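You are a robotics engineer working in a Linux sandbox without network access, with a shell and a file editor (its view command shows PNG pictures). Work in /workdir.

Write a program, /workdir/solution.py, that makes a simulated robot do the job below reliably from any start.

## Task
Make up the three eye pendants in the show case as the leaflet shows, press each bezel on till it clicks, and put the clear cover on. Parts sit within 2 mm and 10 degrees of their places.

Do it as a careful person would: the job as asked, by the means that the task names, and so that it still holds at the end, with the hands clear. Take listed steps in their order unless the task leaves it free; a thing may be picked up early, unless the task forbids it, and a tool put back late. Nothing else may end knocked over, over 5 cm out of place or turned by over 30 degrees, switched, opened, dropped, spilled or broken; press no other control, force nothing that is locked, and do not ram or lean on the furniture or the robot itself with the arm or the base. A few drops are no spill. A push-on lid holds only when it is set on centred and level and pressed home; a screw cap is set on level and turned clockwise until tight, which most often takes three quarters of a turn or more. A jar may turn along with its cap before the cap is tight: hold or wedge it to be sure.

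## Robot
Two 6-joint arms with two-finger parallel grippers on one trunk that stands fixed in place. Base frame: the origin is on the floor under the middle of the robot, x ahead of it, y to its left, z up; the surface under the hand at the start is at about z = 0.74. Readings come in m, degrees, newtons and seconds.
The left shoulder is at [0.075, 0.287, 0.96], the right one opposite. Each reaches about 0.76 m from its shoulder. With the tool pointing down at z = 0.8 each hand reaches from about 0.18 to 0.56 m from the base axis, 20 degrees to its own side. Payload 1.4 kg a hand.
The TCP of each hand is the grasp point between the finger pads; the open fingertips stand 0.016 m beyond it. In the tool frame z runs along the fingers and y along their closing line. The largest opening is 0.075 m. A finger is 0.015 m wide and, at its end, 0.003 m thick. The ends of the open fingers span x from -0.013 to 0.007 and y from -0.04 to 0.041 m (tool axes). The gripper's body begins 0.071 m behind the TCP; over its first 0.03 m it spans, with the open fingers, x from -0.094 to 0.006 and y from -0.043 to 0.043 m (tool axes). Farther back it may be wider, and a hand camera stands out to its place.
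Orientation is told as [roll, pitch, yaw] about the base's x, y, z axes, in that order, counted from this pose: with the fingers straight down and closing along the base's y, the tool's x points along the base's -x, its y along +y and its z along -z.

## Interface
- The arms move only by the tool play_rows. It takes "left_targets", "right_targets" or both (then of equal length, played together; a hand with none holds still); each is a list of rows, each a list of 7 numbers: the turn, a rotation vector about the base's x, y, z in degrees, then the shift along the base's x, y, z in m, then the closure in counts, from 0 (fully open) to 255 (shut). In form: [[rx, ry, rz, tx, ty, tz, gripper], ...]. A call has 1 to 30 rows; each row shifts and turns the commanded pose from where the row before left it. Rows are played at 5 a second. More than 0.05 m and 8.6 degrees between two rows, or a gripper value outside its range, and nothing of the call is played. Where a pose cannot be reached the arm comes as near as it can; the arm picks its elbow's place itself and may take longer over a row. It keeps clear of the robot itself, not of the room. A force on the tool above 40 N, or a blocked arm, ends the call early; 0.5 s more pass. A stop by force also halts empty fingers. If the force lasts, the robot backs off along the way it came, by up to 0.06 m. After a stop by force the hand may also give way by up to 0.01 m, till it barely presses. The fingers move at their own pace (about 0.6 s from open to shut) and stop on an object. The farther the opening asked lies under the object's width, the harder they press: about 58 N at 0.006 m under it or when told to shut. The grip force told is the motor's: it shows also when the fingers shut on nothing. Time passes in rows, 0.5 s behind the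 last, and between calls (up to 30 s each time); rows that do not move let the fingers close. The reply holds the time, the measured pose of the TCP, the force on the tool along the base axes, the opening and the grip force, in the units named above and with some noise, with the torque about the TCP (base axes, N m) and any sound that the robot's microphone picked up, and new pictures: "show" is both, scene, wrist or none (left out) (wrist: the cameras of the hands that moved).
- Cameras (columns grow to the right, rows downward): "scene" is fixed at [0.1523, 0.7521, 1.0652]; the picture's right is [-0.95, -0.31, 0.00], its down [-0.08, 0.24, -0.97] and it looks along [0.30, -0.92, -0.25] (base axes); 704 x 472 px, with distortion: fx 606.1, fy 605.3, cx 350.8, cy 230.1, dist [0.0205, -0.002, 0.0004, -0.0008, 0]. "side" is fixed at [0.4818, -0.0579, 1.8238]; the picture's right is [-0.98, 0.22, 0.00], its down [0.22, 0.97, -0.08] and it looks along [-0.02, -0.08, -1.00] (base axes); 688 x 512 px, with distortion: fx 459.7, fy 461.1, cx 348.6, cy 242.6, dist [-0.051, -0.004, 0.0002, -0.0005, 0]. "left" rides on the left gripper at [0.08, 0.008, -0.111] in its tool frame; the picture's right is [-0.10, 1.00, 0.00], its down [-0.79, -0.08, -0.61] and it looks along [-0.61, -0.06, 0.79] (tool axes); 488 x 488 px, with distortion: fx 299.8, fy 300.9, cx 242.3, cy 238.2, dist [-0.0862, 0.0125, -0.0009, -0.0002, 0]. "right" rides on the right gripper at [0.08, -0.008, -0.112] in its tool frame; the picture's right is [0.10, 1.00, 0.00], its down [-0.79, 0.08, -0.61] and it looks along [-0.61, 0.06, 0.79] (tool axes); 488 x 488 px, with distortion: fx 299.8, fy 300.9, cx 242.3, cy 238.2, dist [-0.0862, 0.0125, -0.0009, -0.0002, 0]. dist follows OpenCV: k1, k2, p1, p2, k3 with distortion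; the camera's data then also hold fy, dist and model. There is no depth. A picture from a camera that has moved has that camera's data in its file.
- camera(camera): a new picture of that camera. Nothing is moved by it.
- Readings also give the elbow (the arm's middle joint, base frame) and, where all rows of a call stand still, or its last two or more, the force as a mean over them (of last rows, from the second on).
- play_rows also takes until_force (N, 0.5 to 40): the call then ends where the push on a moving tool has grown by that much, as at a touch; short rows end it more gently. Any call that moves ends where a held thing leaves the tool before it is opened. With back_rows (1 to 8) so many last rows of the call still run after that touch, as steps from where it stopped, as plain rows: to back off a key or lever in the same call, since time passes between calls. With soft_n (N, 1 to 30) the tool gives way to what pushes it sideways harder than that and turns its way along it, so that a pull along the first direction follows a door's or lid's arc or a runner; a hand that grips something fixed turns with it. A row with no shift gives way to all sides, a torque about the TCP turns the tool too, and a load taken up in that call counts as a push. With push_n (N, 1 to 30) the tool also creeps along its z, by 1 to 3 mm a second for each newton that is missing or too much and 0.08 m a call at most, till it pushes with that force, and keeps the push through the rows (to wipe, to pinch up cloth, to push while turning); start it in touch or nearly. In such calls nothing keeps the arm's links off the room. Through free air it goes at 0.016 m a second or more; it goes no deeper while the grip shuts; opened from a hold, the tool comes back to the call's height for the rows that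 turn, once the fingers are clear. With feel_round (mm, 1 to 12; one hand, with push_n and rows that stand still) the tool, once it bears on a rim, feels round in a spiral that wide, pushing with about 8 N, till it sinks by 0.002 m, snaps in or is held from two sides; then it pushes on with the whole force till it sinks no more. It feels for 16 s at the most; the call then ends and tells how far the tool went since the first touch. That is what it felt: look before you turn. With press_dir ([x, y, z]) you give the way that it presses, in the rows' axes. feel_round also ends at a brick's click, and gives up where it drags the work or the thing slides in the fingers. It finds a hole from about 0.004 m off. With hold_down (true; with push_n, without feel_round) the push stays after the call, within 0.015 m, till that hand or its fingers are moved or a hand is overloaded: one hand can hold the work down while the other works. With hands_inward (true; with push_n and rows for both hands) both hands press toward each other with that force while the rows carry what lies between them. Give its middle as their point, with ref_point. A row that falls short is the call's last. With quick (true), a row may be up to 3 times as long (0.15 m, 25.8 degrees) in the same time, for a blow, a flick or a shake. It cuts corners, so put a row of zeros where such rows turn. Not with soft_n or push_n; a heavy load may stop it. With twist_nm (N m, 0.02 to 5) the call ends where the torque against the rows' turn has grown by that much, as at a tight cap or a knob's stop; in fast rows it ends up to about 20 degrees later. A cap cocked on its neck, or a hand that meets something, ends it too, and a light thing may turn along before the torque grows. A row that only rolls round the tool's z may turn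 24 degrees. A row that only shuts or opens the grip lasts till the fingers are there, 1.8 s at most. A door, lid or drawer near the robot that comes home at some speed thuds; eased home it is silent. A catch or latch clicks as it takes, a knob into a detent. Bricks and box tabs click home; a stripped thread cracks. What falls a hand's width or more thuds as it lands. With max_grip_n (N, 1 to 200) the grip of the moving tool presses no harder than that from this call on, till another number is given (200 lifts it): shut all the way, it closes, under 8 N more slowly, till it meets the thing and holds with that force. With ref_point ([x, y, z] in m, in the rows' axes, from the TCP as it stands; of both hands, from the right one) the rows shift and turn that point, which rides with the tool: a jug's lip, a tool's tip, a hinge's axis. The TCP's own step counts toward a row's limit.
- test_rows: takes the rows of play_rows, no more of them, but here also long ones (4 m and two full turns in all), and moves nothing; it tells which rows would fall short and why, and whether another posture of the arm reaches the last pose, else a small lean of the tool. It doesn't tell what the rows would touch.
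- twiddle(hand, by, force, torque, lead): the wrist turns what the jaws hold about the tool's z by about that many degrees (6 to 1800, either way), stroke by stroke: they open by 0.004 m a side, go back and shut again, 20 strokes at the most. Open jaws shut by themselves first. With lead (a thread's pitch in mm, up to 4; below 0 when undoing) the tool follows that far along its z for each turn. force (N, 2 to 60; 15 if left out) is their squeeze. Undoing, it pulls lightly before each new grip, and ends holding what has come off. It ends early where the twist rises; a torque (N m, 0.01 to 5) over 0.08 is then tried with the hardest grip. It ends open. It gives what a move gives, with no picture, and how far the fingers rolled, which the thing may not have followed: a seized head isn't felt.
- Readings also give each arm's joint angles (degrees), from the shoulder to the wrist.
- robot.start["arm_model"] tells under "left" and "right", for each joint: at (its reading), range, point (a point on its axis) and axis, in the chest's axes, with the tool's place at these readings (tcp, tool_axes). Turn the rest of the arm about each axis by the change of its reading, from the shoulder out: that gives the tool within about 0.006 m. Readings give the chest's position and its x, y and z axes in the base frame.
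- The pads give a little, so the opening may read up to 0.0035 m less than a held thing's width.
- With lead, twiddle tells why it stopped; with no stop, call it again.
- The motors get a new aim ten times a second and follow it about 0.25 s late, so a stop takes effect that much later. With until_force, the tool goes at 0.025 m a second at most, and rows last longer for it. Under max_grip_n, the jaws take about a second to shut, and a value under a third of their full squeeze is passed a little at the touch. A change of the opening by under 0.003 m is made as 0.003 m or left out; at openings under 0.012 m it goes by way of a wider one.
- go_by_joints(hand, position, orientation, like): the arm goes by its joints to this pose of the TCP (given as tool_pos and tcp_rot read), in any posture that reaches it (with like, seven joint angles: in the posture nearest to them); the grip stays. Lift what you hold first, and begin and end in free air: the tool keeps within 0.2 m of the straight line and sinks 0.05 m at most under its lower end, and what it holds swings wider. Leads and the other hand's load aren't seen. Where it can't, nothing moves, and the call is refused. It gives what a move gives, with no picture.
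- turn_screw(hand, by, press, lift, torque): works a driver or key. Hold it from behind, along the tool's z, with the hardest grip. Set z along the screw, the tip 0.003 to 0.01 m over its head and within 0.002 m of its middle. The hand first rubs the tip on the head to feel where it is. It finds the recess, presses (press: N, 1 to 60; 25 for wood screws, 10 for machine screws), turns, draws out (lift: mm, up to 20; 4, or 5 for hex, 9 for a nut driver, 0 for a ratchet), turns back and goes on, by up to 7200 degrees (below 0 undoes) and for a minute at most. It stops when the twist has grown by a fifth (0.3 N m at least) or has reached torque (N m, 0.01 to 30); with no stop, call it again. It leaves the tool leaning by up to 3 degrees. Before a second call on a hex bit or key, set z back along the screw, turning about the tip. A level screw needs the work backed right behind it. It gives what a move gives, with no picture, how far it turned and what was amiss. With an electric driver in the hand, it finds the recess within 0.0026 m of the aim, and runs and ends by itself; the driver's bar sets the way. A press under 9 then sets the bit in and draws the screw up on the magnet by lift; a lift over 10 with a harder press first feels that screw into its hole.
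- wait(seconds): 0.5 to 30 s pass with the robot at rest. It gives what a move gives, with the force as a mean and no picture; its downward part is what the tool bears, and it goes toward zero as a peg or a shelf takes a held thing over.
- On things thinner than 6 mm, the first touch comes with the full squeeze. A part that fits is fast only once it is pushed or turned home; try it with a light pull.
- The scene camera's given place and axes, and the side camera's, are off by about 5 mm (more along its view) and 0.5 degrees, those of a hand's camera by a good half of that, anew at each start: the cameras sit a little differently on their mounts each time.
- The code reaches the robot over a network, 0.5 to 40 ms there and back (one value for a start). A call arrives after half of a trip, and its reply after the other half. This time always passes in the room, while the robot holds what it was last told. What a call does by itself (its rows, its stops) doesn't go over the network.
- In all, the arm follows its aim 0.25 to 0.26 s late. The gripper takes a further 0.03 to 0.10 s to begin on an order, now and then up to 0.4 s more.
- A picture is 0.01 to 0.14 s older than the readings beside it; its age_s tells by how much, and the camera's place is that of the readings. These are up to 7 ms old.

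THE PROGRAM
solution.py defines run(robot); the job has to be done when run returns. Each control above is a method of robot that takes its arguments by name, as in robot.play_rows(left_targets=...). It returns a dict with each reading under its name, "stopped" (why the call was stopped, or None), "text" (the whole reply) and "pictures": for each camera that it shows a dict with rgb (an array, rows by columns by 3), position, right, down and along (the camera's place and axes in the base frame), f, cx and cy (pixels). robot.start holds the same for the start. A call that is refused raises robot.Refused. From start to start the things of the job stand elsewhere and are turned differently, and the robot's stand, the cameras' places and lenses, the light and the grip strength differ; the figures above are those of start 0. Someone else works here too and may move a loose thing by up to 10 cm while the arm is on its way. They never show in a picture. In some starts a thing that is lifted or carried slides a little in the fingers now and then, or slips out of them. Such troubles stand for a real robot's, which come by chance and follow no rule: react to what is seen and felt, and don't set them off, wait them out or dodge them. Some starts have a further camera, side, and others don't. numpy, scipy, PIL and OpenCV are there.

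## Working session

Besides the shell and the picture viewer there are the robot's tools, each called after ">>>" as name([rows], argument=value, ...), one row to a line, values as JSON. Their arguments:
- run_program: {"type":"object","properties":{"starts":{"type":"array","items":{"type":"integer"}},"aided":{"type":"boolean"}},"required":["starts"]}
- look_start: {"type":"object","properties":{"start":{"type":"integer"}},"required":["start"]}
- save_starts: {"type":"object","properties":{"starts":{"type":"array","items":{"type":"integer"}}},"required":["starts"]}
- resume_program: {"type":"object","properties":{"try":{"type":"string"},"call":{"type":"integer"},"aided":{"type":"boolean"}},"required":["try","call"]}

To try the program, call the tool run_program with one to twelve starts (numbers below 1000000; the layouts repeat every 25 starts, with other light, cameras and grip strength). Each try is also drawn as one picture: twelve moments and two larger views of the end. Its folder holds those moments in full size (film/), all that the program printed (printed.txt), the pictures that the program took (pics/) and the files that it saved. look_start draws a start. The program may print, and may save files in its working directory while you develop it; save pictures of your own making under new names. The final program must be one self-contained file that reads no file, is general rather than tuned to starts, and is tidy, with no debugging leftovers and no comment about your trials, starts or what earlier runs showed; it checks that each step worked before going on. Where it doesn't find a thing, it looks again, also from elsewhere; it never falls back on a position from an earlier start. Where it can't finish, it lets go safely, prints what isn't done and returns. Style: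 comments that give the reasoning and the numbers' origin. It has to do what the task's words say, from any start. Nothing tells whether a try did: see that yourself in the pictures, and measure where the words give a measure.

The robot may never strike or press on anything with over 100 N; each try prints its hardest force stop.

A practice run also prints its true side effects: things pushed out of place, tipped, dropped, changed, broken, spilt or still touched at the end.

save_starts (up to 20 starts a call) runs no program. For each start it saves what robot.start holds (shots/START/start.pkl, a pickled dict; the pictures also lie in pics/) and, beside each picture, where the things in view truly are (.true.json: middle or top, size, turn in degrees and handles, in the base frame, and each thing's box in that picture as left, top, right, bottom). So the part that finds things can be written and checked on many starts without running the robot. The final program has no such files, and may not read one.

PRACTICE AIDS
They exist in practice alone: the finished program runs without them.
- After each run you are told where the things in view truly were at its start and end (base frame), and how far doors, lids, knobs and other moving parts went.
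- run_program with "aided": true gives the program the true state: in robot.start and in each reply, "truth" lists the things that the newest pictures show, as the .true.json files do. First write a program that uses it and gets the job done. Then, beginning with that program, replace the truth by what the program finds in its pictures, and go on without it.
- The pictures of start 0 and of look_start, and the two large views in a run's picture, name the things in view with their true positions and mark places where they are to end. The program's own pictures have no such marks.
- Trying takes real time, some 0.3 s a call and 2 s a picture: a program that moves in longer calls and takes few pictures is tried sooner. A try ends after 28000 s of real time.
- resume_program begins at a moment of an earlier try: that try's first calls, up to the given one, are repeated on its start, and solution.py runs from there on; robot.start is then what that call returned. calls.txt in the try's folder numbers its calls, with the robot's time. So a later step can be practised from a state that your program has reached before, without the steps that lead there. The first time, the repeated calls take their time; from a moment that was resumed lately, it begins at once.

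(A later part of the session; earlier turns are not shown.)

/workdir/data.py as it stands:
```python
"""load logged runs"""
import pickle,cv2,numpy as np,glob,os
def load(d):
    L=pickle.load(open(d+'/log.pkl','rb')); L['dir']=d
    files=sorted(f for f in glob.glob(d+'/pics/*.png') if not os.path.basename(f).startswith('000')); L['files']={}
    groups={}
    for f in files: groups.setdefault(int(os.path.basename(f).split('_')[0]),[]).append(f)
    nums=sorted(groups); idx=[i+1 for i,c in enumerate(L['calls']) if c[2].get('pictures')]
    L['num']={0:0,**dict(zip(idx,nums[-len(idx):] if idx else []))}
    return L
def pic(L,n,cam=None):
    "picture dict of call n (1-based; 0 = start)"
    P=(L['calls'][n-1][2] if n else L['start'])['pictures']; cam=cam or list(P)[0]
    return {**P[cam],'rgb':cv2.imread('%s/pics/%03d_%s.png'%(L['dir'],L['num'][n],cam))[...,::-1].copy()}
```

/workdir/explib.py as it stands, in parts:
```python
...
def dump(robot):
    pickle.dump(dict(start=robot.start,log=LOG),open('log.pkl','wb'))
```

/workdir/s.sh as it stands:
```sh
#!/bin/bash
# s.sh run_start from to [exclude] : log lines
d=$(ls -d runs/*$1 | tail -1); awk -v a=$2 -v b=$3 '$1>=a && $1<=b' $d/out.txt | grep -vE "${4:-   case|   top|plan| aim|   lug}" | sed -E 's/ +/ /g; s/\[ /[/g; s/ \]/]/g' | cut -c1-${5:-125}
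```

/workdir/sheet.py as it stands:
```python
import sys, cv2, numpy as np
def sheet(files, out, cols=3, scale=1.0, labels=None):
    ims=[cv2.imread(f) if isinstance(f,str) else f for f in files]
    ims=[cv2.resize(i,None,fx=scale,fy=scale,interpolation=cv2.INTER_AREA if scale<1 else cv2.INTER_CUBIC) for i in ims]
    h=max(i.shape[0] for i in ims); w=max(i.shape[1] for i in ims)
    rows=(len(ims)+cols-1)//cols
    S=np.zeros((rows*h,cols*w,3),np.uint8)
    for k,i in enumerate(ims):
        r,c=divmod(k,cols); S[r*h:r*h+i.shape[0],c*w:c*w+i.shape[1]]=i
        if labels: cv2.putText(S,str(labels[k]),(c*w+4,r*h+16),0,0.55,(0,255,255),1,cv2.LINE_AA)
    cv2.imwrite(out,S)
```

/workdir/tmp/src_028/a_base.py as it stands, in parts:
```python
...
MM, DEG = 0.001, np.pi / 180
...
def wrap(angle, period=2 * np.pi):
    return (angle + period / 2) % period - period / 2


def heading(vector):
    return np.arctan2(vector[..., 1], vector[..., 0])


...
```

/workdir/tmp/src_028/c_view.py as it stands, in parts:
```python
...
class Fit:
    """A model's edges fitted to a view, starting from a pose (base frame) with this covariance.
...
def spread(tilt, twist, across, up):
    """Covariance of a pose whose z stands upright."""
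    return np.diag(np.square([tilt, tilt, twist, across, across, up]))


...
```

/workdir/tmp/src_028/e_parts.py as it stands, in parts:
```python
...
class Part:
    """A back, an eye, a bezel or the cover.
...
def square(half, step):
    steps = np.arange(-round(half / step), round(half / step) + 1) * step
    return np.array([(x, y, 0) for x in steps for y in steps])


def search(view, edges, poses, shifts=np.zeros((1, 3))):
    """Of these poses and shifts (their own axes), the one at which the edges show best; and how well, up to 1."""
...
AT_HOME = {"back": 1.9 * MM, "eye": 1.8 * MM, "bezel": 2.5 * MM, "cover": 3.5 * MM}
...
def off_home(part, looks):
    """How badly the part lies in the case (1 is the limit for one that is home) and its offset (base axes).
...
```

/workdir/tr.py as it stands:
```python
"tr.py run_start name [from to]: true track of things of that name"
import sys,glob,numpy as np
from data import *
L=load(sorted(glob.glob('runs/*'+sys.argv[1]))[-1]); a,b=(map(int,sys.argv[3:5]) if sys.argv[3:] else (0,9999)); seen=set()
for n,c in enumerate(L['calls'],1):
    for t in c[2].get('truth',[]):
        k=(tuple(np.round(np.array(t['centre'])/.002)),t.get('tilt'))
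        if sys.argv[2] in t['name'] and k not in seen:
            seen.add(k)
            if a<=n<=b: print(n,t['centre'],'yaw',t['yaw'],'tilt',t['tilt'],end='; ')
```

```bash
cd /workdir && ./s.sh 032_start147 300 402 'aim|case|plan' | cut -c1-170 | tail -90
```

```text
302 examine silver bezel 0.85 1 [646.39 -201.47 735.8] 0.0
302 move silver bezel right 10.0 35.0 30.0 None 
305 track 0.78 1 [-3.67 -0.8 1.86]
309 track 0.67 1 [4.11 1.06 -2.52]
309 straddle [2.74 0.75 0.] 2.29 -2.56 [-1.9 0.2 3.1]
310 gripped 39.8 20.9
312 in hand 0.67 1 [-0.23 0.69 -0. -0.1 0.02 -0.07] 39.8
314 still 0.86 0.0 0.3 39.8
318 landed [0.49 -0.12 1.67] [-0.2 -0.4 0.2]
325 top 0.42
325 check silver bezel inf None
330 top 0.46
330 check silver bezel inf None
330 fit_in silver bezel
333 astray 0.6 0.49 [578.41 -7.16 773.64]
335 astray 0.51 0.62 [577.69 -7.52 774.19]
337 astray 0.57 0.19 [579.18 -8.69 774.07]
402 TROUBLE the silver bezel is nowhere to be seen
```

```bash
cd /workdir && cat pv.py | head -40; python tr.py 032_start147 'bezel silver' 314 340 2>&1 | tail -12; grep -n camera runs/032_start147/calls.txt | awk -F: '$1>=318 && $1<=340' | cut -c1-80
```

```text
"python pv.py dir n1 n2 ... [-c cx,cy,w,h] [-s scale] [-k cols]: montage of a run's pictures"
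import sys,glob,cv2,numpy as np
from sheet import sheet
from data import *
a=sys.argv[1:]; o={'-c':'244,170,300,300','-s':'1.3','-k':'4'}
for k in o:
    if k in a: i=a.index(k); o[k]=a[i+1]; del a[i:i+2]
cx,cy,w,h=map(int,o['-c'].split(',')); ims=[]; L=load(a[0])
for n in a[1:]:
    im=cv2.getRectSubPix(pic(L,int(n))['rgb'][...,::-1].copy(),(w,h),(cx,cy)).astype(float)
    ims.append(np.clip(255*(im/np.percentile(im,99.5))**.75,0,255).astype(np.uint8))
sheet(ims,'tmp/s.png',int(o['-k']),float(o['-s']),a[1:])
323:323 512.2 s camera
325:325 515.4 s camera
328:328 519.2 s camera
330:330 522.3 s camera
333:333 525.7 s camera
335:335 528.0 s camera
337:337 531.6 s camera
340:340 535.0 s camera
```

```bash
cd /workdir && python pv.py 032_start147 323 325 328 330 333 335 337 -c 244,200,220,220 -s 1.6 -k 4 && cat tr.py && python tr.py 032_start147 silver 316 340 2>&1 | tail
```

```text
Traceback (most recent call last):
  File "/workdir/pv.py", line 8, in <module>
    cx,cy,w,h=map(int,o['-c'].split(',')); ims=[]; L=load(a[0])
                                                     ~~~~^^^^^^
  File "/workdir/data.py", line 4, in load
    L=pickle.load(open(d+'/log.pkl','rb')); L['dir']=d
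                  ~~~~^^^^^^^^^^^^^^^^^^^
FileNotFoundError: [Errno 2] No such file or directory: '032_start147/log.pkl'
```

```bash
cd /workdir && python pv.py runs/032_start147 323 325 328 330 333 335 337 -c 244,200,220,220 -s 1.6 -k 4 ; cat tr.py data.py
```

```text
"tr.py run_start name [from to]: true track of things of that name"
import sys,glob,numpy as np
from data import *
L=load(sorted(glob.glob('runs/*'+sys.argv[1]))[-1]); a,b=(map(int,sys.argv[3:5]) if sys.argv[3:] else (0,9999)); seen=set()
for n,c in enumerate(L['calls'],1):
    for t in c[2].get('truth',[]):
        k=(tuple(np.round(np.array(t['centre'])/.002)),t.get('tilt'))
        if sys.argv[2] in t['name'] and k not in seen:
            seen.add(k)
            if a<=n<=b: print(n,t['centre'],'yaw',t['yaw'],'tilt',t['tilt'],end='; ')
"""load logged runs"""
import pickle,cv2,numpy as np,glob,os
def load(d):
    L=pickle.load(open(d+'/log.pkl','rb')); L['dir']=d
    files=sorted(f for f in glob.glob(d+'/pics/*.png') if not os.path.basename(f).startswith('000')); L['files']={}
    groups={}
    for f in files: groups.setdefault(int(os.path.basename(f).split('_')[0]),[]).append(f)
    nums=sorted(groups); idx=[i+1 for i,c in enumerate(L['calls']) if c[2].get('pictures')]
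    L['num']={0:0,**dict(zip(idx,nums[-len(idx):] if idx else []))}
    return L
def pic(L,n,cam=None):
    "picture dict of call n (1-based; 0 = start)"
    P=(L['calls'][n-1][2] if n else L['start'])['pictures']; cam=cam or list(P)[0]
    return {**P[cam],'rgb':cv2.imread('%s/pics/%03d_%s.png'%(L['dir'],L['num'][n],cam))[...,::-1].copy()}
```

View /workdir/tmp/s.png

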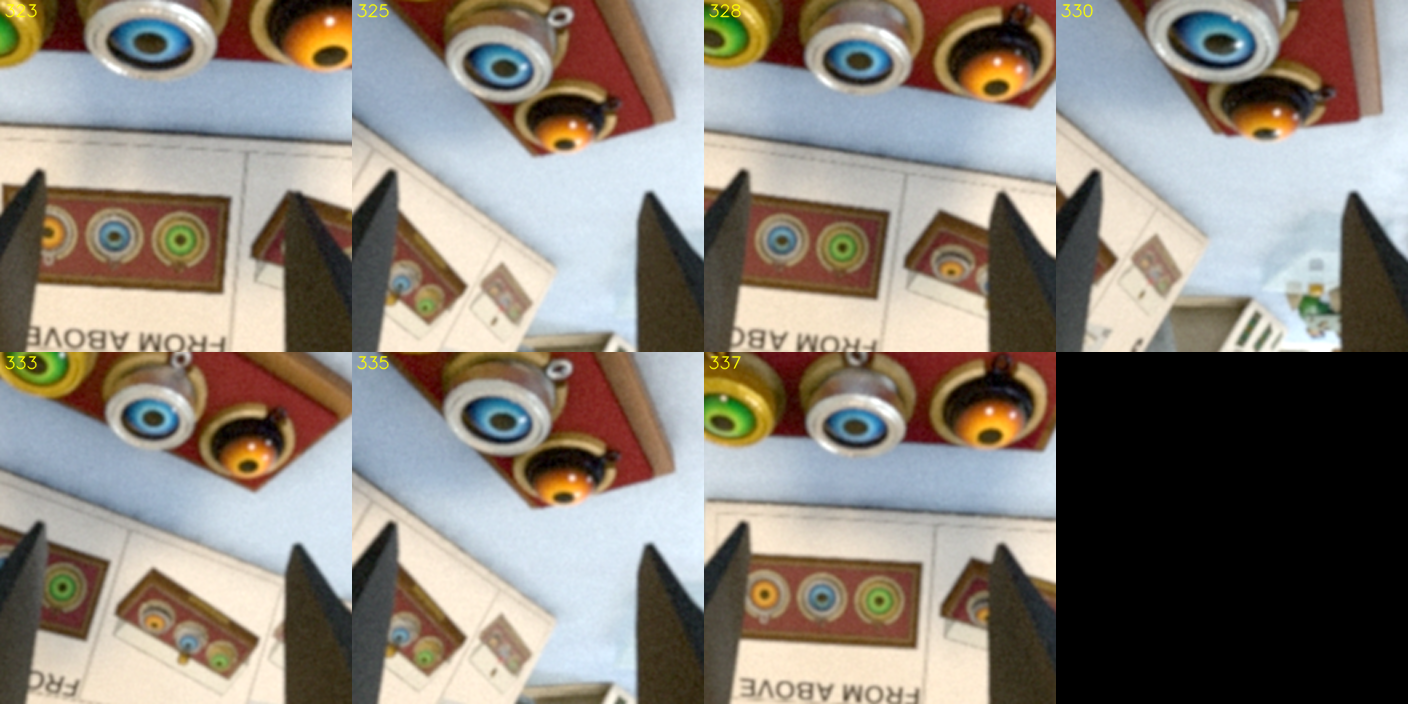

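```bash
cd /workdir && python - <<'E'
from data import *
L=load('runs/032_start147')
for n in (312,314,323,325,330,337):
    for t in L['calls'][n-1][2].get('truth',[]):
        if abs(t['centre'][0]-.578)<.03 and abs(t['centre'][1]+.007)<.03 or 'bezel' in t['name']: print(n,t['name'],t['centre'],t['yaw'],t['tilt'])
E
```

```text
312 show case [0.572, -0.007, 0.755] 94.0 0
312 locket back [0.57, -0.007, 0.77] 96.0 0
312 locket eye [0.574, -0.006, 0.778] 108.0 0
312 snap bezel [0.579, -0.062, 0.776] -22.0 0
312 snap bezel [0.648, -0.195, 0.78] 171.0 0
312 snap bezel [0.602, -0.266, 0.745] -101.0 0
314 show case [0.572, -0.007, 0.755] 94.0 0
314 locket back [0.57, -0.007, 0.77] 96.0 0
314 locket eye [0.574, -0.006, 0.778] 108.0 0
314 snap bezel [0.579, -0.062, 0.776] -22.0 0
314 snap bezel [0.574, -0.009, 0.81] -169.0 1
314 snap bezel [0.602, -0.266, 0.745] -101.0 0
323 show case [0.572, -0.007, 0.755] 94.0 0
323 locket back [0.57, -0.007, 0.77] 96.0 0
323 locket eye [0.574, -0.006, 0.778] 108.0 0
323 snap bezel [0.579, -0.062, 0.776] -22.0 0
323 snap bezel [0.577, -0.006, 0.778] -169.0 4
323 snap bezel [0.602, -0.266, 0.745] -101.0 0
325 show case [0.572, -0.007, 0.755] 94.0 0
325 locket back [0.57, -0.007, 0.77] 96.0 0
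325 locket eye [0.574, -0.006, 0.778] 108.0 0
325 snap bezel [0.579, -0.062, 0.776] -22.0 0
325 snap bezel [0.577, -0.006, 0.778] -169.0 4
325 snap bezel [0.602, -0.266, 0.745] -101.0 0
330 show case [0.572, -0.007, 0.755] 94.0 0
330 locket back [0.57, -0.007, 0.77] 96.0 0
330 locket eye [0.574, -0.006, 0.778] 108.0 0
330 snap bezel [0.579, -0.062, 0.776] -22.0 0
330 snap bezel [0.577, -0.006, 0.778] -169.0 4
330 snap bezel [0.602, -0.266, 0.745] -101.0 0
337 show case [0.572, -0.007, 0.755] 94.0 0
337 locket back [0.57, -0.007, 0.77] 96.0 0
337 locket eye [0.574, -0.006, 0.778] 108.0 0
337 snap bezel [0.579, -0.062, 0.776] -22.0 0
337 snap bezel [0.577, -0.006, 0.778] -169.0 4
337 snap bezel [0.602, -0.266, 0.745] -101.0 0
```

```bash
cd /workdir && cat t71.py; echo ----; cat t18.py; echo ----; cat dev.py; echo ---; cat src/d_case.py; ls runs | cut -c1-3 | sort | uniq -c | tr '\n' ' '; df -h /workdir | tail -1
```

```text
import dev
from dev import *
S=pickle.load(open('tmp/bez.pkl','rb'))
for s in S:
    for v,_ in s['looks']: v.image=np.float32(v.image)
SH=[]
dev.dbg=lambda *a,**k: SH.append(a[1]) if a[0]=='   top' else None
def test(name,show=True):
    R=[]
    for s in S:
        p=s['part']; SH.clear(); b,o=off_home(p,s['looks']); R.append((p.colour,p.tilt,b*AT_HOME['bezel']*1e3,min(SH),np.nan if o is None else wrap(heading(o@s['looks'][0][1][:3,:3])-heading(p.e))/DEG))
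    print(name)
    for c in('gold','silver','black'):
        g=np.array([r[2:] for r in R if r[0]==c and r[1]<=2])
        print(' ',c,'seated',np.percentile(g[:,0],[50,90,97,100]).round(1),'share',np.percentile(g[:,1],[0,10]),'|',' '.join('%.1f/%.2f/%d'%(r[2],r[3],np.nan_to_num(r[4],nan=999)) for r in R if r[0]==c and r[1]>2))
def make(arc,up,far_colour):
    def top_edges(self,eye):
        at=heading(eye)+np.pi+np.linspace(-arc,arc,36)*DEG
        p,l=outline(BODY['bezel'][1:],at,eye,1); c=np.tile(far_colour[self.colour],(36,1))
        if self.colour!='black':
            p,l,c=np.vstack([p,level(ROUND)*HOLE[0,0]+HOLE[0,1]*Z]),np.vstack([l,level(ROUND+np.pi/2)]),np.vstack([c,np.tile((.6,0,0),(48,1))])
        return p+up*MM*Z,l,c
    Part.top_edges=top_edges
if __name__=='__main__':
    for arc in(100,120,):
      for up in(.8,):
        make(arc,up,dict(gold=(0,-1,0),silver=(0,-.5,-.5),black=(1,0,0))); test((arc,up))
----
"collect views of parts in the case, with truth -> tmp/seats.pkl"
from dev import *
import copy
def samples(d):
    L,rig,V=replay(d); out=[]
    stage={}
    for n,a,k in L['notes']:
        if k.get('stage') in('steep','check'): stage[n]=k['part']
    pn=sorted(L['num'])
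    pair={n:(pn[pn.index(n)-1] if 'runs/01' not in d or int(d[5:8])>18 else n-2) for n in stage if n in pn}
    for n,m in pair.items(): stage.setdefault(m,stage[n])
    for v in V:
        if v.n not in stage: continue
        name=stage[v.n]; kind=name.split()[-1]
        c=[t for t in v.truth if t['name']=='show case']
        if not c: continue
        c=c[0]; Ci=inv(frame(turn(Z,c['yaw']*DEG),(*c['centre'][:2],TABLE)))
        parts=[Part(kd,col,seat) for kd,cols in LEAFLET.items() for col,seat in zip(cols,SEATS)]+[Part('cover','gold')]
        N={'back':'locket back','eye':'locket eye','bezel':'snap bezel','cover':'case cover'}
        for p in parts:
            ts=[t for t in v.truth if t['name']==N[p.kind]]
            es=[carry(Ci,np.array(t['centre'])-(4.5*MM*level(t['yaw']*DEG+np.pi/2) if p.kind=='back' else 0))-p.home[:3,3]-p.height/2*Z for t in ts]
            p.seated=bool(es) and min(norm(e[:2]) for e in es)<.02
            if p.seated: i=np.argmin([norm(e) for e in es]); p.e=es[i]; p.tilt=ts[i]['tilt']; p.dyaw=wrap((ts[i]['yaw']-c['yaw'])*DEG)/DEG
        part=[p for p in parts if p.name==name][0]
        if not part.seated: continue
        w=copy.copy(v); w.rig=copy.copy(rig); w.rig.state=rig.state.copy(); w.rig.doubt=np.diag(np.r_[Rig.SPREAD*.1,Rig.SPREAD*.1,.002,.002,.01]**2)
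        w.rig.contents=[carry(p.home,p.shape(2*MM)) for p in parts if p.seated and p.kind!='cover']
        w.arm=copy.copy(v.arm); w.rig.mounts={w.arm:rig.mounts[v.arm]}; w.arm.true_pose=None
        f=follow_case(w)
        if not f: print(d,v.n,'no case fit'); continue
        out.append(dict(d=d,n=v.n,v=w,part=part,case=w.pose@f.seen,share=f.share))
    by={s['n']:s for s in out}
    return [dict(by[n],looks=[(by[k]['v'],by[k]['case']) for k in(m,n)]) for n,m in pair.items() if n in by and m in by]
if __name__=='__main__':
    for d in sys.argv[1:]:
        S=samples(d)
        for s in S:
            for v,_ in s['looks']: v.has={}; v.image=np.float16(v.image); v.truth=None; v.arm.robot=None
        pickle.dump(S,open('tmp/seats/%s.pkl'%d[5:],'wb'))
----
"""offline helpers: program namespace + rebuilding rig/views from logs"""
import glob,sys,os,pickle,cv2,numpy as np
from data import *
from sheet import sheet
np.set_printoptions(precision=2,suppress=True,linewidth=190)
def dbg(*a,**k): pass
for f in sorted(glob.glob('/workdir/src/[a-z]_*.py')): exec(compile(open(f).read(),f,'exec'))
class Stub:
    def __init__(s,L): s.start=L['start']
def rebuild(L):
    robot=Stub(L); arms={n:Arm(robot,n) for n in('left','right')}; rig=Rig(robot,arms.values()); views=[]
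    for n,(name,kw,r) in enumerate(L['calls'],1):
        if 'time' in r:
            for a in arms.values(): a.read(r)
        for c in r.get('pictures',{}):
            if c in arms: v=View(rig,arms[c],pic(L,n,c)); v.n=n; v.truth=r.get('truth',[]); views.append(v)
    return rig,arms,views
def show(v,fits=(),sc=2,mask=None,crop=None,gain=150):
    im=np.clip(255*np.clip(v.image[...,::-1]*gain/255,0,1)**.8,0,255).astype(np.uint8); im=cv2.resize(im,None,fx=sc,fy=sc,interpolation=cv2.INTER_CUBIC)
    if mask is not None: cv2.drawContours(im,cv2.findContours(cv2.resize(mask.astype(np.uint8),None,fx=sc,fy=sc,interpolation=0),1,1)[0],-1,(255,255,0))
    for f in fits:
        for p,u,m,s in zip(*f.trace):
            if s: cv2.circle(im,tuple(np.round(((p+.5)*sc-.5)*8).astype(int)),8,(0,255,0) if u and abs(m)<.8 else (255,0,255),-1,cv2.LINE_AA,3)
    if crop is not None: im=cv2.getRectSubPix(im,(int(crop[2]*sc),int(crop[3]*sc)),(float(crop[0]*sc),float(crop[1]*sc)))
    return im
def truths(L):
    "all truth entries seen, by name"
    out={}
    for r in [L['start']]+[c[2] for c in L['calls']]:
        for t in r.get('truth',[]): out.setdefault((t['name'],tuple(np.round(t['centre'],2))),t)
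    return list(out.values())
def calibrated(d):
    L=load(d); rig,arms,views=rebuild(L); rig.state,rig.doubt=[x.copy() for x in pickle.load(open('/workdir/tmp/rigs.pkl','rb'))[d]]
    for v in views: v.hand=v.hand_mask()
    return L,rig,arms,views
KEYS=['back gold','eye green','back silver','eye blue','back black','eye orange','cover','bezel gold','bezel silver','bezel black']
def true_parts(L):
    "key -> truth; order of the truth lists gives the colour (needs all in view somewhere)"
    lists=[r['truth'] for r in [L['start']]+[c[2] for c in L['calls']] if r.get('truth')]
    key=lambda t:(t['name'],tuple(np.round(t['centre'],2)))
    out={}
    for name,keys in(('locket back',KEYS[0:6:2]),('locket eye',KEYS[1:6:2]),('snap bezel',KEYS[7:]),('case cover',['cover']),('show case',['case'])):
        items={key(t):t for l in lists for t in l if t['name']==name}
        before={k:set() for k in items}
        for l in lists:
            ks=[key(t) for t in l if t['name']==name]
            for i,k in enumerate(ks): before[k]|=set(ks[:i])
        for _ in range(3):
            for k in before: before[k]|=set().union(*[before[j] for j in before[k]])
        for kk,k in zip(keys,sorted(items,key=lambda k:len(before[k]))): out[kk]=items[k]
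    return out
def replay(d):
    "views with the rig state that the run had then"
    L=load(d); rig,arms,views=rebuild(L); S={n:k['rig'] for n,a,k in L['notes'] if 'rig' in k}
    def each():
        for v in views:
            if v.n in S: rig.state=S[v.n].copy()
            v.hand=v.hand_mask(); yield v
    return L,rig,each()
---
# ---------------------------------------------------------------- the case

# Measured in pictures: a wooden base, a red pad on it, and on that three brass rings with a gap.
BASE_HALF, BASE_TOP = np.array([96, 43]) * MM, 17.3 * MM
PAD_HALF, PAD_TOP = np.array([87, 32.8]) * MM, 26 * MM
RING_TOP = 30 * MM
RING = np.array([(24.6, 26), (24.6, 30), (20.7, 30), (20, 29.2), (20, 26)]) * MM
SEATS = np.array([(x, -3, 26) for x in (-56.5, 0, 56.5)]) * MM


def case_edges(view, pose):
    """The case's edges for Fit, with colour weights suited to this picture."""
    # Red less a multiple of green is high on the pad and low on brass, whether lit or shaded.
    spokes = SEATS[:, None, None] + 4 * MM * Z + (level(np.linspace(120, 420, 30) * DEG)[:, None]
                                                   * np.linspace(16, 29, 14)[:, None] * MM)
    pixels = view.pixels(carry(inv(view.pose) @ pose, spokes.reshape(90, 14, 3)))
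    colours = view.sample(pixels)
    green = colours[..., 1] * (view.shows(pixels) & (colours[..., 0] > 1.2 * colours[..., 2]))
    brass = colours[np.arange(90), green.argmax(1)][green.max(1) >= np.percentile(green.max(1), 60)]
    ratio = np.clip(np.median(brass[:, 0] / (brass[:, 1] + 0.01)), 0.9, 1.6)
    into_pad, out_of_pad, onto_table = np.array([(0.6, -ratio, 0), (-0.45, ratio, 0), (0, 0, 0.5)])

    def edges(eye):
        parts = []
        for seat in SEATS * [1, 1, 0]:
            for side in (1, -1):
                points, lines = outline(RING, np.linspace(118, 422, 40) * DEG, eye - seat, side)
                parts.append((points + seat, lines, np.tile(side * into_pad, (len(points), 1))))
        for half, low, high, colour in ((PAD_HALF, BASE_TOP, PAD_TOP, out_of_pad),
                                        (BASE_HALF, 0, BASE_TOP, onto_table)):
            points, lines, out = box_sides(half, (24, 10))
            facing = ((eye - points) * out).sum(1) > 0
            points = points + np.outer(np.where(facing, low, high), Z)
            # The pad hides the base's far edges from a low eye; the base's foot is lost in its shadow.
            sight = points + (eye - points) * (PAD_TOP - BASE_TOP) / (eye[2] - BASE_TOP)
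            keep = (half is PAD_HALF) | ~facing & (np.abs(sight[:, :2]) > PAD_HALF + 2 * MM).any(1)
            parts.append((points[keep], lines[keep], np.tile(colour, (keep.sum(), 1))))
        return [np.vstack(column) for column in zip(*parts)]

    return edges


def red_patches(view):
    """Pose and area of each large red patch, taken to lie at the height of the pad."""
    step, plane = 2 * MM, frame(origin=(*view.pose[:2, 3], TABLE + PAD_TOP))
    red = np.uint8(view.share(view.from_above(plane, (450, 450), step), view.has["red"]) > 0.5)
    red = cv2.morphologyEx(red, cv2.MORPH_CLOSE, np.ones((11, 11)))
    for contour in cv2.findContours(red, cv2.RETR_EXTERNAL, cv2.CHAIN_APPROX_NONE)[0]:
        if cv2.contourArea(contour) * step**2 > PAD_HALF.prod():
            (column, row), (wide, high), angle = cv2.minAreaRect(contour)
            yaw = (90 if wide > high else 0) * DEG - angle * DEG
            yield plane @ frame(turn(Z, yaw), ((row - 225) * step, (column - 225) * step, -PAD_TOP))


def fit_case(view, pose, doubt, wide, least=0.7):
    """A fit of the case with at least this share of its edges found, starting from this pose, or None."""
    for reaches in [(16, 12, 9, 7, 5)] * wide + [(5, 4, 3, 2, 2)]:
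        contents = [carry(inv(view.pose) @ pose, shape) for shape in view.rig.contents]
        fit = Fit(view, case_edges(view, pose), pose, doubt, reaches, view.hand | view.covered(contents, 1))
        pose = fit.pose
    return fit if fit.share > least and fit.count > (110 if wide else 35) else None


def spot_case(views):
    """The best fit of the case in these views, with no idea of where it is: (view, fit) or None."""
    fits = [(view, fit_case(view, patch @ frame(turn(Z, flip)), spread(4 * DEG, 8 * DEG, 0.015, 0.01), True))
            for view in views for patch in red_patches(view) for flip in (0, np.pi)]
    return max(((view, fit) for view, fit in fits if fit and fit.pose[2, 2] > 0.95),
               key=lambda pair: pair[1].share ** 3 * pair[1].count, default=None)


def learn_case(view, fit):
    rig = view.rig
    noise = (inv(fit.info + 1e-6 * np.eye(6)) + spread(0.25 * DEG, 0.1 * DEG, 0.3 * MM, 0.3 * MM)
             + rig.play(view.arm, view.q, fit.pose))
    measurement = (lambda: twist_of(inv(view.pose @ fit.seen) @ rig.case)), noise
    dbg("   case", fit.share, fit.count, "surprise", rig.surprise(*measurement), measurement[0]() * np.repeat([1 / DEG, 1e3], 3))  #DBG
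    if rig.surprise(*measurement) > 5.5:
        rig.put_case(fit.pose)      # no error of the arm explains that: the case has been moved
    rig.learn(*measurement)


def follow_case(view):
    """Fit the case where it is thought to be, else anywhere in the view, and learn from that."""
    rig, expected = view.rig, inv(view.pose) @ view.rig.case
    slope = rig.slope(lambda: twist_of(inv(view.pose @ expected) @ rig.case))
    doubt = (slope @ rig.doubt @ slope.T + rig.play(view.arm, view.q, rig.case)
             + spread(0.2 * DEG, 0.2 * DEG, MM, 0.5 * MM))
    fit = fit_case(view, rig.case, doubt, False) or fit_case(view, rig.case, 9 * doubt, True)
    if not fit:
        _, fit = spot_case([view]) or (view, fit_case(view, rig.case, doubt, False, 0.6))
    if fit:
        learn_case(view, fit)
    return fit
      1 004       4 005       2 006       1 007       1 008       1 009       3 010       3 011      10 012       2 013       3 014       3 015       1 016       1 017       1 018       2 019       3 020       4 021       5 022       4 023      12 024      12 025       1 026       1 027       8 028      12 029       1 030       1 031       9 032 /dev/vda        252G   11G   72G  13% /
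```

```bash
cd /workdir && cat src/c_view.py
```

```text
# ---------------------------------------------------------------- where the hands truly are

class Rig:
    """Kalman filter for what the readings do not show, and for the place of the case.

    For each arm it holds the joints' zero errors, their give under the arm's own weight and the
    camera's shift on its mount. Pictures of the case and of the fingertips correct them.
    """
    ZERO, GIVE, MOUNT = slice(0, 6), slice(6, 12), slice(12, 18)
    # Sizes of these errors, from fitting them to some hundred pictures of the case.
    USUAL_GIVE = np.array([0, 0.07, 0, 0.55, 1.2, 0]) * DEG
    SPREAD = np.r_[np.array([0.8, 1.5, 1.4, 1.4, 1.9, 2.7, 0, 0.05, 0.1, 0.2, 0.9, 0]) * DEG,
                   [0.3 * DEG] * 3, [4 * MM] * 3]
    PLAY = 0.14 * DEG
    # Rough masses of the links behind joints 2 to 6, and their middles in the links' frames.
    MASSES = [(1.3, (0, 0, 0.13)), (1.0, (-0.03, 0, 0.12)), (0.45, (0, 0, 0.05)),
              (0.4, (0, 0, 0)), (0.7, (0.004, 0, 0.066))]

    def __init__(self, robot, arms):
        self.state = np.r_[np.tile(np.r_[np.zeros(6), self.USUAL_GIVE, np.zeros(6)], 2), np.zeros(3)]
        self.doubt = np.diag(np.r_[self.SPREAD, self.SPREAD, np.zeros(3)] ** 2)
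        self.mounts = {}
        self.contents = []      # hulls of what lies in the case, in its frame
        for arm in arms:
            arm.true_pose = functools.partial(self.tool, arm)
            picture = robot.start["pictures"][arm.name]
            axes = Rotation.from_matrix(np.array([picture[k] for k in ("right", "down", "along")]).T)
            self.mounts[arm] = inv(tool_pose(arm.side, arm.q)) @ frame(axes.as_matrix(), picture["position"])

    def own(self, arm):
        return self.state[:18] if arm.side > 0 else self.state[18:36]

    def error(self, arm, q):
        """How far each joint truly is from its reading."""
        frames = link_frames(arm.side, q)[:6]
        middles = np.array([carry(f, middle) for f, (_, middle) in zip(frames[1:], self.MASSES)])
        weights = np.outer([mass for mass, _ in self.MASSES], -9.81 * Z)
        moments = np.cumsum(np.cross(middles, weights)[::-1], 0)[::-1]
        moments -= np.cross([f[:3, 3] for f in frames[1:]], np.cumsum(weights[::-1], 0)[::-1])
        torque = np.r_[0, [m @ f[:3, :3] @ axis for m, f, axis in zip(moments, frames[1:], JOINT_AXES[1:])]]
        return self.own(arm)[self.ZERO] + self.own(arm)[self.GIVE] * torque

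    def tool(self, arm, q=None):
        q = arm.q if q is None else q
        return tool_pose(arm.side, q + self.error(arm, q))

    def joints(self, arm, pose):
        """The readings at which the tool truly has this pose."""
        q = solve_joints(arm.side, pose)
        return q - self.error(arm, q - self.error(arm, q))

    def mount(self, arm):
        return self.mounts[arm] @ small(self.own(arm)[self.MOUNT])

    def camera(self, arm, q):
        return self.tool(arm, q) @ self.mount(arm)

    @property
    def case(self):
        """The case's frame: on the table under its middle, x along it, the rings' gaps toward +y."""
        x, y, yaw = self.state[36:]
        return frame(turn(Z, yaw), (x, y, TABLE))

    def put_case(self, pose):
        """Start afresh on the case, at about this pose."""
        self.state[36:] = *pose[:2, 3], heading(pose[:3, 0])
        self.doubt[36:], self.doubt[:, 36:] = 0, 0
        self.loosen_case(0.05, 15 * DEG)

    def loosen_case(self, shift, twist):
        self.doubt[36:, 36:] += np.diag(np.square([shift, shift, twist]))

    def slope(self, miss):
        """Derivative of miss() by the state."""
        base, columns = miss(), []
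        for k in range(len(self.state)):
            self.state[k] += 1e-6
            columns.append((miss() - base) / 1e-6)
            self.state[k] -= 1e-6
        return np.array(columns).T

    def surprise(self, miss, noise):
        """How far a measurement lies from what is expected, in standard deviations."""
        slope, off = self.slope(miss), miss()
        return np.sqrt(off @ inv(slope @ self.doubt @ slope.T + noise) @ off)

    def learn(self, miss, noise):
        """Take in a measurement: miss() is zero but for noise of this covariance."""
        before = self.state.copy()
        for _ in range(2):
            slope = self.slope(miss)
            gain = self.doubt @ slope.T @ inv(slope @ self.doubt @ slope.T + noise)
            self.state = before - gain @ (miss() + slope @ (before - self.state))
        self.doubt -= gain @ slope @ self.doubt

    def touch(self, arm, height):
        """The fingertips rest on something at this height."""
        measurement = (lambda: np.array([arm.tip_height() - height])), np.eye(1) * (1.2 * MM) ** 2
        if self.surprise(*measurement) < 4:
            self.learn(*measurement)

    def play(self, arm, q, pose):
        """Covariance that the joints' play gives to a pose seen from the hand, in that pose's axes."""
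        effect = np.kron(np.eye(2), pose[:3, :3].T) @ jacobian(
            arm.side, q, (inv(self.tool(arm, q)) @ pose)[:3, 3])
        return effect @ effect.T * self.PLAY**2


# ---------------------------------------------------------------- pictures

TABLE_COLOUR = np.array([0.8, 0.9, 1.0], np.float32)


class View:
    """A picture of a hand's camera, scaled so that the blue-grey table has TABLE_COLOUR."""

    def __init__(self, rig, arm, picture):
        self.rig, self.arm, self.q, self.opening = rig, arm, arm.q.copy(), arm.opening
        self.focal = np.array([picture["f"], picture.get("fy", picture["f"])])
        self.centre = np.array([picture["cx"], picture["cy"]])
        self.dist = np.array(picture.get("dist", np.zeros(5)), float)
        rgb = picture["rgb"].astype(np.float32)
        self.size = np.array(rgb.shape[1::-1])
        self.hand = self.hand_mask()
        # The table is the bluest large thing in sight.
        colours = cv2.blur(rgb, (5, 5))[~self.hand][::7]
        colours = colours[colours[:, 2] > 0.5 * np.percentile(colours[:, 2], 90)]
        blueness = np.log((colours[:, 2] + 1) / (colours[:, 0] + 1))
        table = np.median(colours[blueness > np.percentile(blueness, 93) - 0.15], 0)
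        self.image = rgb * (TABLE_COLOUR / np.maximum(table, 1))
        # Colour limits lie round the colours measured in many lights.
        red, green, blue = np.moveaxis(np.maximum(cv2.GaussianBlur(self.image, None, 0.6), 0.004), -1, 0)
        blueness = np.log(blue / red)
        around = cv2.medianBlur(np.uint8(np.clip(blueness + 0.5, 0, 1)[::4, ::4] * 255), 41) / 255 - 0.5
        grey = (blueness > -0.6) & (red > 0.3)
        self.has = {
            "table": (blueness > -0.08) & (blueness < 0.6) & (green < 1.1 * blue) & (blue > 0.3),
            "red": (red > 2.4 * green + 0.02) & (red > 1.8 * blue),
            "gold": (green > 0.5 * red) & (green < red) & (blue < 0.45 * red) & (red > 0.2),
            "silver": grey & (cv2.resize(around, rgb.shape[1::-1]) - blueness > 0.08),
            "black": np.maximum(red, blue) < 0.27,
            "green": (green > 1.15 * red) & (green > 1.15 * blue) & (green > 0.1),
            "blue": (blue > 1.75 * red) & (blue > 0.2),
            "orange": (green > 0.35 * red) & (green < 0.76 * red) & (blue < 0.32 * red) & (red > 0.25)}
        # Against the case, gold has to be told from brass and black from dark red, but all grey is silver.
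        self.has_on_case = self.has | {
            "gold": (green > 0.62 * red) & (green < 0.92 * red) & (blue < 0.36 * red) & (red > 0.2),
            "silver": grey,
            "black": (np.maximum(red, blue) < 0.25) & (red < 2 * blue + 0.03)}

    @property
    def pose(self):
        return self.rig.camera(self.arm, self.q)

    def pixels(self, points):
        """Pixels of points in the camera's frame."""
        flat = np.clip(points[..., :2] / np.maximum(points[..., 2:], 1e-3), -1.4, 1.4)
        x, y, r2 = flat[..., 0], flat[..., 1], (flat**2).sum(-1)
        k1, k2, p1, p2, k3 = self.dist
        bulge = 1 + r2 * (k1 + r2 * (k2 + r2 * k3))
        return np.stack([x * bulge + 2 * p1 * x * y + p2 * (r2 + 2 * x * x),
                         y * bulge + p1 * (r2 + 2 * y * y) + 2 * p2 * x * y], -1) * self.focal + self.centre

    def sample(self, pixels, image=None):
        return cv2.remap(self.image if image is None else image, np.float32(pixels), None,
                         cv2.INTER_CUBIC, borderMode=cv2.BORDER_REPLICATE)

    def share(self, pixels, mask):
        """A mask's value at these pixels, from 0 to 1; 0 where the picture does not show them."""
        return cv2.remap(np.float32(mask & ~self.hand), np.float32(pixels), None, cv2.INTER_LINEAR)

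    def shows(self, pixels, hidden=None):
        """Whether these pixels are in the picture and not hidden (by the hand, if no mask is given)."""
        at = np.clip(np.round(pixels).astype(int), 0, self.size - 1)
        hidden = self.hand if hidden is None else hidden
        return ((pixels > 2) & (pixels < self.size - 3)).all(-1) & ~hidden[at[..., 1], at[..., 0]]

    def covered(self, shapes, margin):
        """Mask of these convex shapes (each a set of points in the camera's frame), widened by pixels."""
        mask = np.zeros(self.size[::-1], np.uint8)
        for points in shapes:
            cv2.fillConvexPoly(mask, cv2.convexHull(np.round(self.pixels(points)).astype(np.int32)), 1)
        return cv2.dilate(mask, np.ones((2 * margin + 1,) * 2)) > 0

    def hand_mask(self):
        fingers = hand_outline(self.opening + 1e-4)
        fingers = fingers[fingers[:, 0] < 0.01]
        body = [(x, y, z) for x in (-0.094, 0.008) for y in (-0.075, 0.075) for z in (-0.052, -0.11)]
        shapes = (fingers[fingers[:, 1] < 0], fingers[fingers[:, 1] > 0], body)
        return self.covered([carry(inv(self.rig.mount(self.arm)), shape) for shape in shapes], 2)

    def from_above(self, plane, shape, step):
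        """Pixels of a grid on this plane's x and y, with the plane's origin in its middle."""
        rows, columns = [(np.arange(count) - count // 2) * step for count in shape]
        seen = inv(self.pose) @ plane
        return np.float32(self.pixels(
            seen[:3, 3] + rows[:, None, None] * seen[:3, 0] + columns[:, None] * seen[:3, 1]))

    def find_edges(self, pixels, normals, colours, reach):
        """The strongest edge within reach pixels of each point, across its line, and its strength.

        A row of colours weighs red, green and blue to something that rises along the normal;
        a row of zeros stands for any change.
        """
        steps = np.arange(-reach - 1.5, reach + 1.6, 0.5)
        line = pixels[:, None] + steps[:, None] * normals[:, None]
        beside = normals[:, None, ::-1] * [1, -1]
        profile = (self.sample(line - beside) + self.sample(line) + self.sample(line + beside)) / 3
        change, steps = profile[:, 4:] - profile[:, :-4], steps[2:-2]
        rise = np.where(colours.any(1)[:, None], (change * colours[:, None]).sum(-1), norm(change, axis=-1))
        peaks = (rise[:, 1:-1] >= rise[:, :-2]) & (rise[:, 1:-1] >= rise[:, 2:])
        best = np.argmax(peaks * rise[:, 1:-1] * np.exp(-0.7 * (steps[1:-1] / reach) ** 2), 1)
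        each = np.arange(len(best))
        before, top, after = (rise[each, best + k] for k in range(3))
        finer = np.clip((before - after) / np.minimum(2 * (before - 2 * top + after), -1e-6), -1, 1)
        return pixels + (steps[best + 1] + 0.5 * finer)[:, None] * normals, top * peaks[each, best]


class Fit:
    """A model's edges fitted to a view, starting from a pose (base frame) with this covariance.

    edges(eye) gives points, their lines' directions and colour weights in the model's frame, as seen
    from eye. The search narrows through reaches (pixels). Results: pose, info (inverse covariance
    from the picture alone), count of points in sight, and share of those that lie on an edge.
    """
    # Neighbouring points err alike, so each counts as less sure than its 0.25 pixel of scatter.
    NOISE = 1.0

    def __init__(self, view, edges, pose, doubt, reaches, hidden=None, faint=0.035):
        camera = view.pose
        start = seen = inv(camera) @ pose
        prior = inv(doubt + 1e-12 * np.eye(6))
        for reach in reaches:
            points, lines, colours = edges(inv(seen)[:3, 3])
            pixels = view.pixels(carry(seen, points))
            motion = (view.pixels(carry(seen, points + 1e-5 * np.eye(3)[:, None])) - pixels) / 1e-5
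            along = np.einsum("kni,nk->ni", motion, lines)
            normals = along[:, ::-1] * [-1, 1] / (norm(along, axis=1)[:, None] + 1e-12)
            hits, strength = view.find_edges(pixels, normals, colours, reach)
            sight = view.shows(pixels, hidden)
            used = sight & view.shows(hits, hidden) & (strength > faint)
            across = np.einsum("kni,ni->nk", motion, normals)
            slope = np.hstack([np.cross(points, across), across])
            miss = offset = ((hits - pixels) * normals).sum(1)
            strayed = prior @ twist_of(inv(start) @ seen)
            for _ in range(5):
                weight = used / (1 + (miss / (0.25 * reach)) ** 2) / self.NOISE**2
                self.info = slope.T @ (slope * weight[:, None])
                step = np.linalg.solve(self.info + prior, slope.T @ (weight * offset) - strayed)
                miss = offset - slope @ step
            seen = seen @ small(step)
        self.pose, self.seen = camera @ seen, seen
        self.count = sight.sum()
        self.share = (used & (np.abs(miss) < 0.8)).sum() / max(self.count, 1)
        self.trace = pixels, used, miss, sight  #DBG


def spread(tilt, twist, across, up):
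    """Covariance of a pose whose z stands upright."""
    return np.diag(np.square([tilt, tilt, twist, across, across, up]))


def outline(circles, angles, eye, side):
    """Points and directions of the outline that circles (radius, height) round z have from eye.

    side is 1 for the outline of a body and -1 for that of a hole through it.
    """
    circles, out = np.asarray(circles), level(angles)
    points = out[:, None] * circles[:, :1] + Z * circles[:, 1:]
    rays = points - eye
    best = np.argmax(side * np.arctan2((rays * out[:, None]).sum(-1), -rays[..., 2]), 1)
    return points[np.arange(len(angles)), best], level(angles + np.pi / 2)


def box_sides(half, counts):
    """Points along a level rectangle, their lines' directions and the outward normals."""
    parts = []
    for k, out in enumerate(level(np.arange(4) * np.pi / 2)):
        line = np.cross(Z, out)
        offsets = np.linspace(-1, 1, counts[1 - k % 2]) * (half[1 - k % 2] - 0.004)
        points = out * half[k % 2] + np.outer(offsets, line)
        parts.append(np.stack(np.broadcast_arrays(points, line, out)))
    return np.concatenate(parts, 1)


def box_corners(half, low, high):
    return np.array([(x * half[0], y * half[1], z) for x in (-1, 1) for y in (-1, 1) for z in (low, high)])


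def find_fingertips(rig, arm, views):
    """Correct the camera's mount by the open fingertips, which are dark in every view."""
    brightest = np.percentile([view.image.mean(2) for view in views], 70, axis=0).astype(np.float32)
    # The corner that shows stands 2.4 mm short of where the finger touches.
    tips = TIP - 2.4 * MM * Z + np.outer([-1, 1], Y) * (views[0].opening / 2 + 1.5 * MM)

    def expected():
        return views[0].pixels(carry(inv(rig.mount(arm)), tips))

    found = []
    for corner in expected() - 35:
        grid = np.stack(np.meshgrid(*np.arange(280)[None] / 4 + corner[:, None]), -1)
        patch = views[0].sample(grid, brightest)
        dark = patch < (np.percentile(patch, 2) + np.median(patch[:40])) / 2
        _, labels = cv2.connectedComponents(dark.astype(np.uint8))
        if not dark[-1].any():
            raise Trouble(f"the {arm.name} camera does not show the fingertips")
        rows, columns = np.nonzero(labels == np.argmax(np.bincount(labels[-1][dark[-1]])))
        found.append(corner + np.array([columns[rows < rows.min() + 10].mean(), rows.min()]) / 4)
    rig.learn(lambda: (expected() - found).ravel(), np.eye(4) * 0.3**2)
    for view in views:
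        view.hand = view.hand_mask()
```

```bash
cd /workdir && ls tmp/seats | wc -l; ls tmp/seats | cut -c1-3 | sort | uniq -c | tr '\n' ' '; grep -l "bez.pkl" *.py; cat t70.py; cat t20.py; du -sh tmp/seats
```

```text
36
      2 019       3 020       4 021       4 023      12 024      11 025 t69.py
t70.py
t71.py
from dev import *
S=pickle.load(open('tmp/bez.pkl','rb')); ims=[];lab=[]
col=sys.argv[1]; S=[s for s in S if s['part'].colour==col]
S=[s for s in S if 2<s['part'].tilt<20][:4]+[s for s in S if s['part'].tilt>20][:1]+[s for s in S if s['part'].tilt<=2][-5:]
for k in (0,1):
  for s in S[:5] if sys.argv[2]=='a' else S[5:]:
    p=s['part']; v,case=s['looks'][k]; v.image=np.float32(v.image); seen=inv(v.pose)@case@p.home
    c=v.pixels(carry(seen,.008*Z)); sc=3; im=show(v,sc=sc,crop=(*c,100,100),gain=230 if col=='black' else 150)
    pts=v.pixels(carry(seen,p.top_edges(inv(seen)[:3,3])[0]))
    for q in pts: cv2.circle(im,tuple(np.round(((q-c)*sc+50*sc+(sc-1)/2)*8).astype(int)),6,(0,255,0),-1,cv2.LINE_AA,3)
    ims.append(im); lab.append('%s %d tilt %d'%(s['d'][14:],s['n'],p.tilt))
sheet(ims,'tmp/s.png',len(ims)//2,1,lab)
import dev
from dev import *
LOG=[]
dev.dbg=lambda *a,**k: LOG.append(' '.join(str(np.round(x,1) if not isinstance(x,str) and x is not None else x) for x in a).strip())
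S=(s for f in sorted(glob.glob('tmp/seats/*.pkl')) for s in pickle.load(open(f,'rb')) if s['part'].kind in sys.argv[1:]); good={}
for s in S:
    p=s['part']; LOG.clear(); p.home[2,3]=HOME[p.kind]; p.radius,p.height=BODY[p.kind].max(0)
    for v,_ in s['looks']: v.image=np.float32(v.image)
    b,o=off_home(p,s["looks"]); bad=(p.tilt>2)!=(b>1)
    if p.tilt<=2: good.setdefault(p.name,[]).append(b)
    if bad or p.tilt>2 or 'all' in sys.argv: print('BAD' if bad else '',s['d'][5:8]+s['d'][14:],s['n'],p.name,p.tilt,(p.e*1e3).round(1),"b %.2f"%b,*[l[:22] for l in LOG if l[:3] in('off','lug')])
for k,g in good.items(): print('seated',k,len(g),np.percentile(g,[50,90,100]))
1.2G	tmp/seats
```

```bash
cd /workdir && cat t69.py; time (ls -d runs/028* runs/029* runs/032* | xargs -P 2 -n 4 python t18.py 2>&1 | tail -5)
```

```text
"bezel checks -> tmp/bez.pkl (cropped), and a sheet"
from dev import *
S=[]
for f in sorted(glob.glob('tmp/seats/*.pkl')):
    for s in pickle.load(open(f,'rb')):
        p=s['part']
        if p.kind=='bezel':
            q=Part(p.kind,p.colour,p.home[:2,3]); q.e,q.tilt=p.e,p.tilt; s['part']=q
            for v,_ in s['looks']: v.image=np.float16(v.image)
            s.pop('v'); S.append(s)
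pickle.dump(S,open('tmp/bez.pkl','wb')); print(len(S))
real	1m53.639s
user	3m20.378s
sys	0m6.555s
```

```bash
cd /workdir && python t69.py && cat > t83.py <<'E'
"bezel check with variants; includes bare pendants (eye checks) as negatives"
import dev
from dev import *
S=pickle.load(open('tmp/bez.pkl','rb'))
if not os.path.exists('tmp/bare.pkl'):
    B=[]
    for f in sorted(glob.glob('tmp/seats/*.pkl')):
        for s in pickle.load(open(f,'rb')):
            p=s['part']
            if p.kind=='eye' and p.tilt<=2 and len(B)<400 and (int(s['d'][5:8])>=28):
                q=Part('bezel',dict(green='gold',blue='silver',orange='black')[p.colour],p.home[:2,3]); q.e,q.tilt=p.e,-1; s['part']=q; s.pop('v'); B.append(s)
    pickle.dump(B,open('tmp/bare.pkl','wb'))
S+=pickle.load(open('tmp/bare.pkl','rb'))
SH=[]
dev.dbg=lambda *a,**k: SH.append(a[1]) if a[0]=='   top' else None
def shift(view, part, home):
    pose, _ = search(view, part.top_edges, [home], square(10 * MM, 0.7 * MM))
    fit = Fit(view, part.top_edges, pose, spread(1e-3, 1e-3, 3 * MM, 0.01 * MM), (2, 1.5)); SH.append(fit.share)
    return (fit.pose - home)[:3, 3]
dev.top_shift=shift
def test(name,cols=('gold','silver','black')):
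    R=[]
    for s in S:
        p=s['part']
        if p.colour not in cols: continue
        for v,_ in s['looks']: v.image=np.float32(v.image)
        SH.clear(); b,o=off_home(p,s['looks']); R.append((p.colour,p.tilt,b*AT_HOME['bezel']*1e3,min(SH),np.nan if o is None else wrap(heading(o@s['looks'][0][1][:3,:3])-heading(p.e))/DEG,np.mean(SH)))
        for v,_ in s['looks']: v.image=np.float16(v.image)
    print(name)
    for c in cols:
        g=np.array([r[2:] for r in R if r[0]==c and 0<=r[1]<=2]); b=np.array([r[2:] for r in R if r[0]==c and r[1]<0])
        print(' ',c,len(g),'seated',np.percentile(g[:,0],[50,90,97,100]).round(1),'share',np.sort(g[:,1])[:4],'bare',len(b),np.sort(b[:,1])[-3:],'size',np.sort(b[:,0])[:3].round(1),'\n     ',' '.join('%.1f/%.2f/%d'%(r[2],r[3],np.nan_to_num(r[4],nan=999)) for r in R if r[0]==c and r[1]>2))
if __name__=='__main__': test('now')
E
time python t83.py
```

```text
218
now
  gold 60 seated [1.3 1.8 1.9 2.1] share [0.56 0.57 0.63 0.65] bare 29 [0.5  0.52 0.52] size [0.2 0.4 0.6] 
      4.2/0.63/8 2.5/0.35/168 1.0/0.30/147 2.9/0.44/26 0.9/0.43/139 3.1/0.29/-173 1.4/0.26/-109 0.6/0.37/-51 10.6/0.39/0 3.3/0.54/4
  silver 62 seated [1.2 1.6 1.8 2.2] share [0.54 0.58 0.6  0.64] bare 29 [0.49 0.49 0.5 ] size [0.5 0.6 0.6] 
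      4.6/0.61/11 3.6/0.73/7 4.6/0.67/0 3.6/0.63/-8 2.9/0.42/-9 2.9/0.46/-13 3.5/0.71/-9
  black 68 seated [1.1 1.7 1.8 2.1] share [0.58 0.64 0.64 0.64] bare 33 [0.67 0.75 0.83] size [0.4 0.5 0.7] 
      4.2/0.72/-15 8.5/0.47/20 4.4/0.67/-2 3.1/0.94/-5 3.5/0.83/-3 4.4/0.86/-9 3.4/0.81/-10 3.8/0.83/0 2.7/0.78/15 3.3/0.83/-20 3.9/0.83/0
real	0m17.058s
user	0m14.595s
sys	0m2.430s
```

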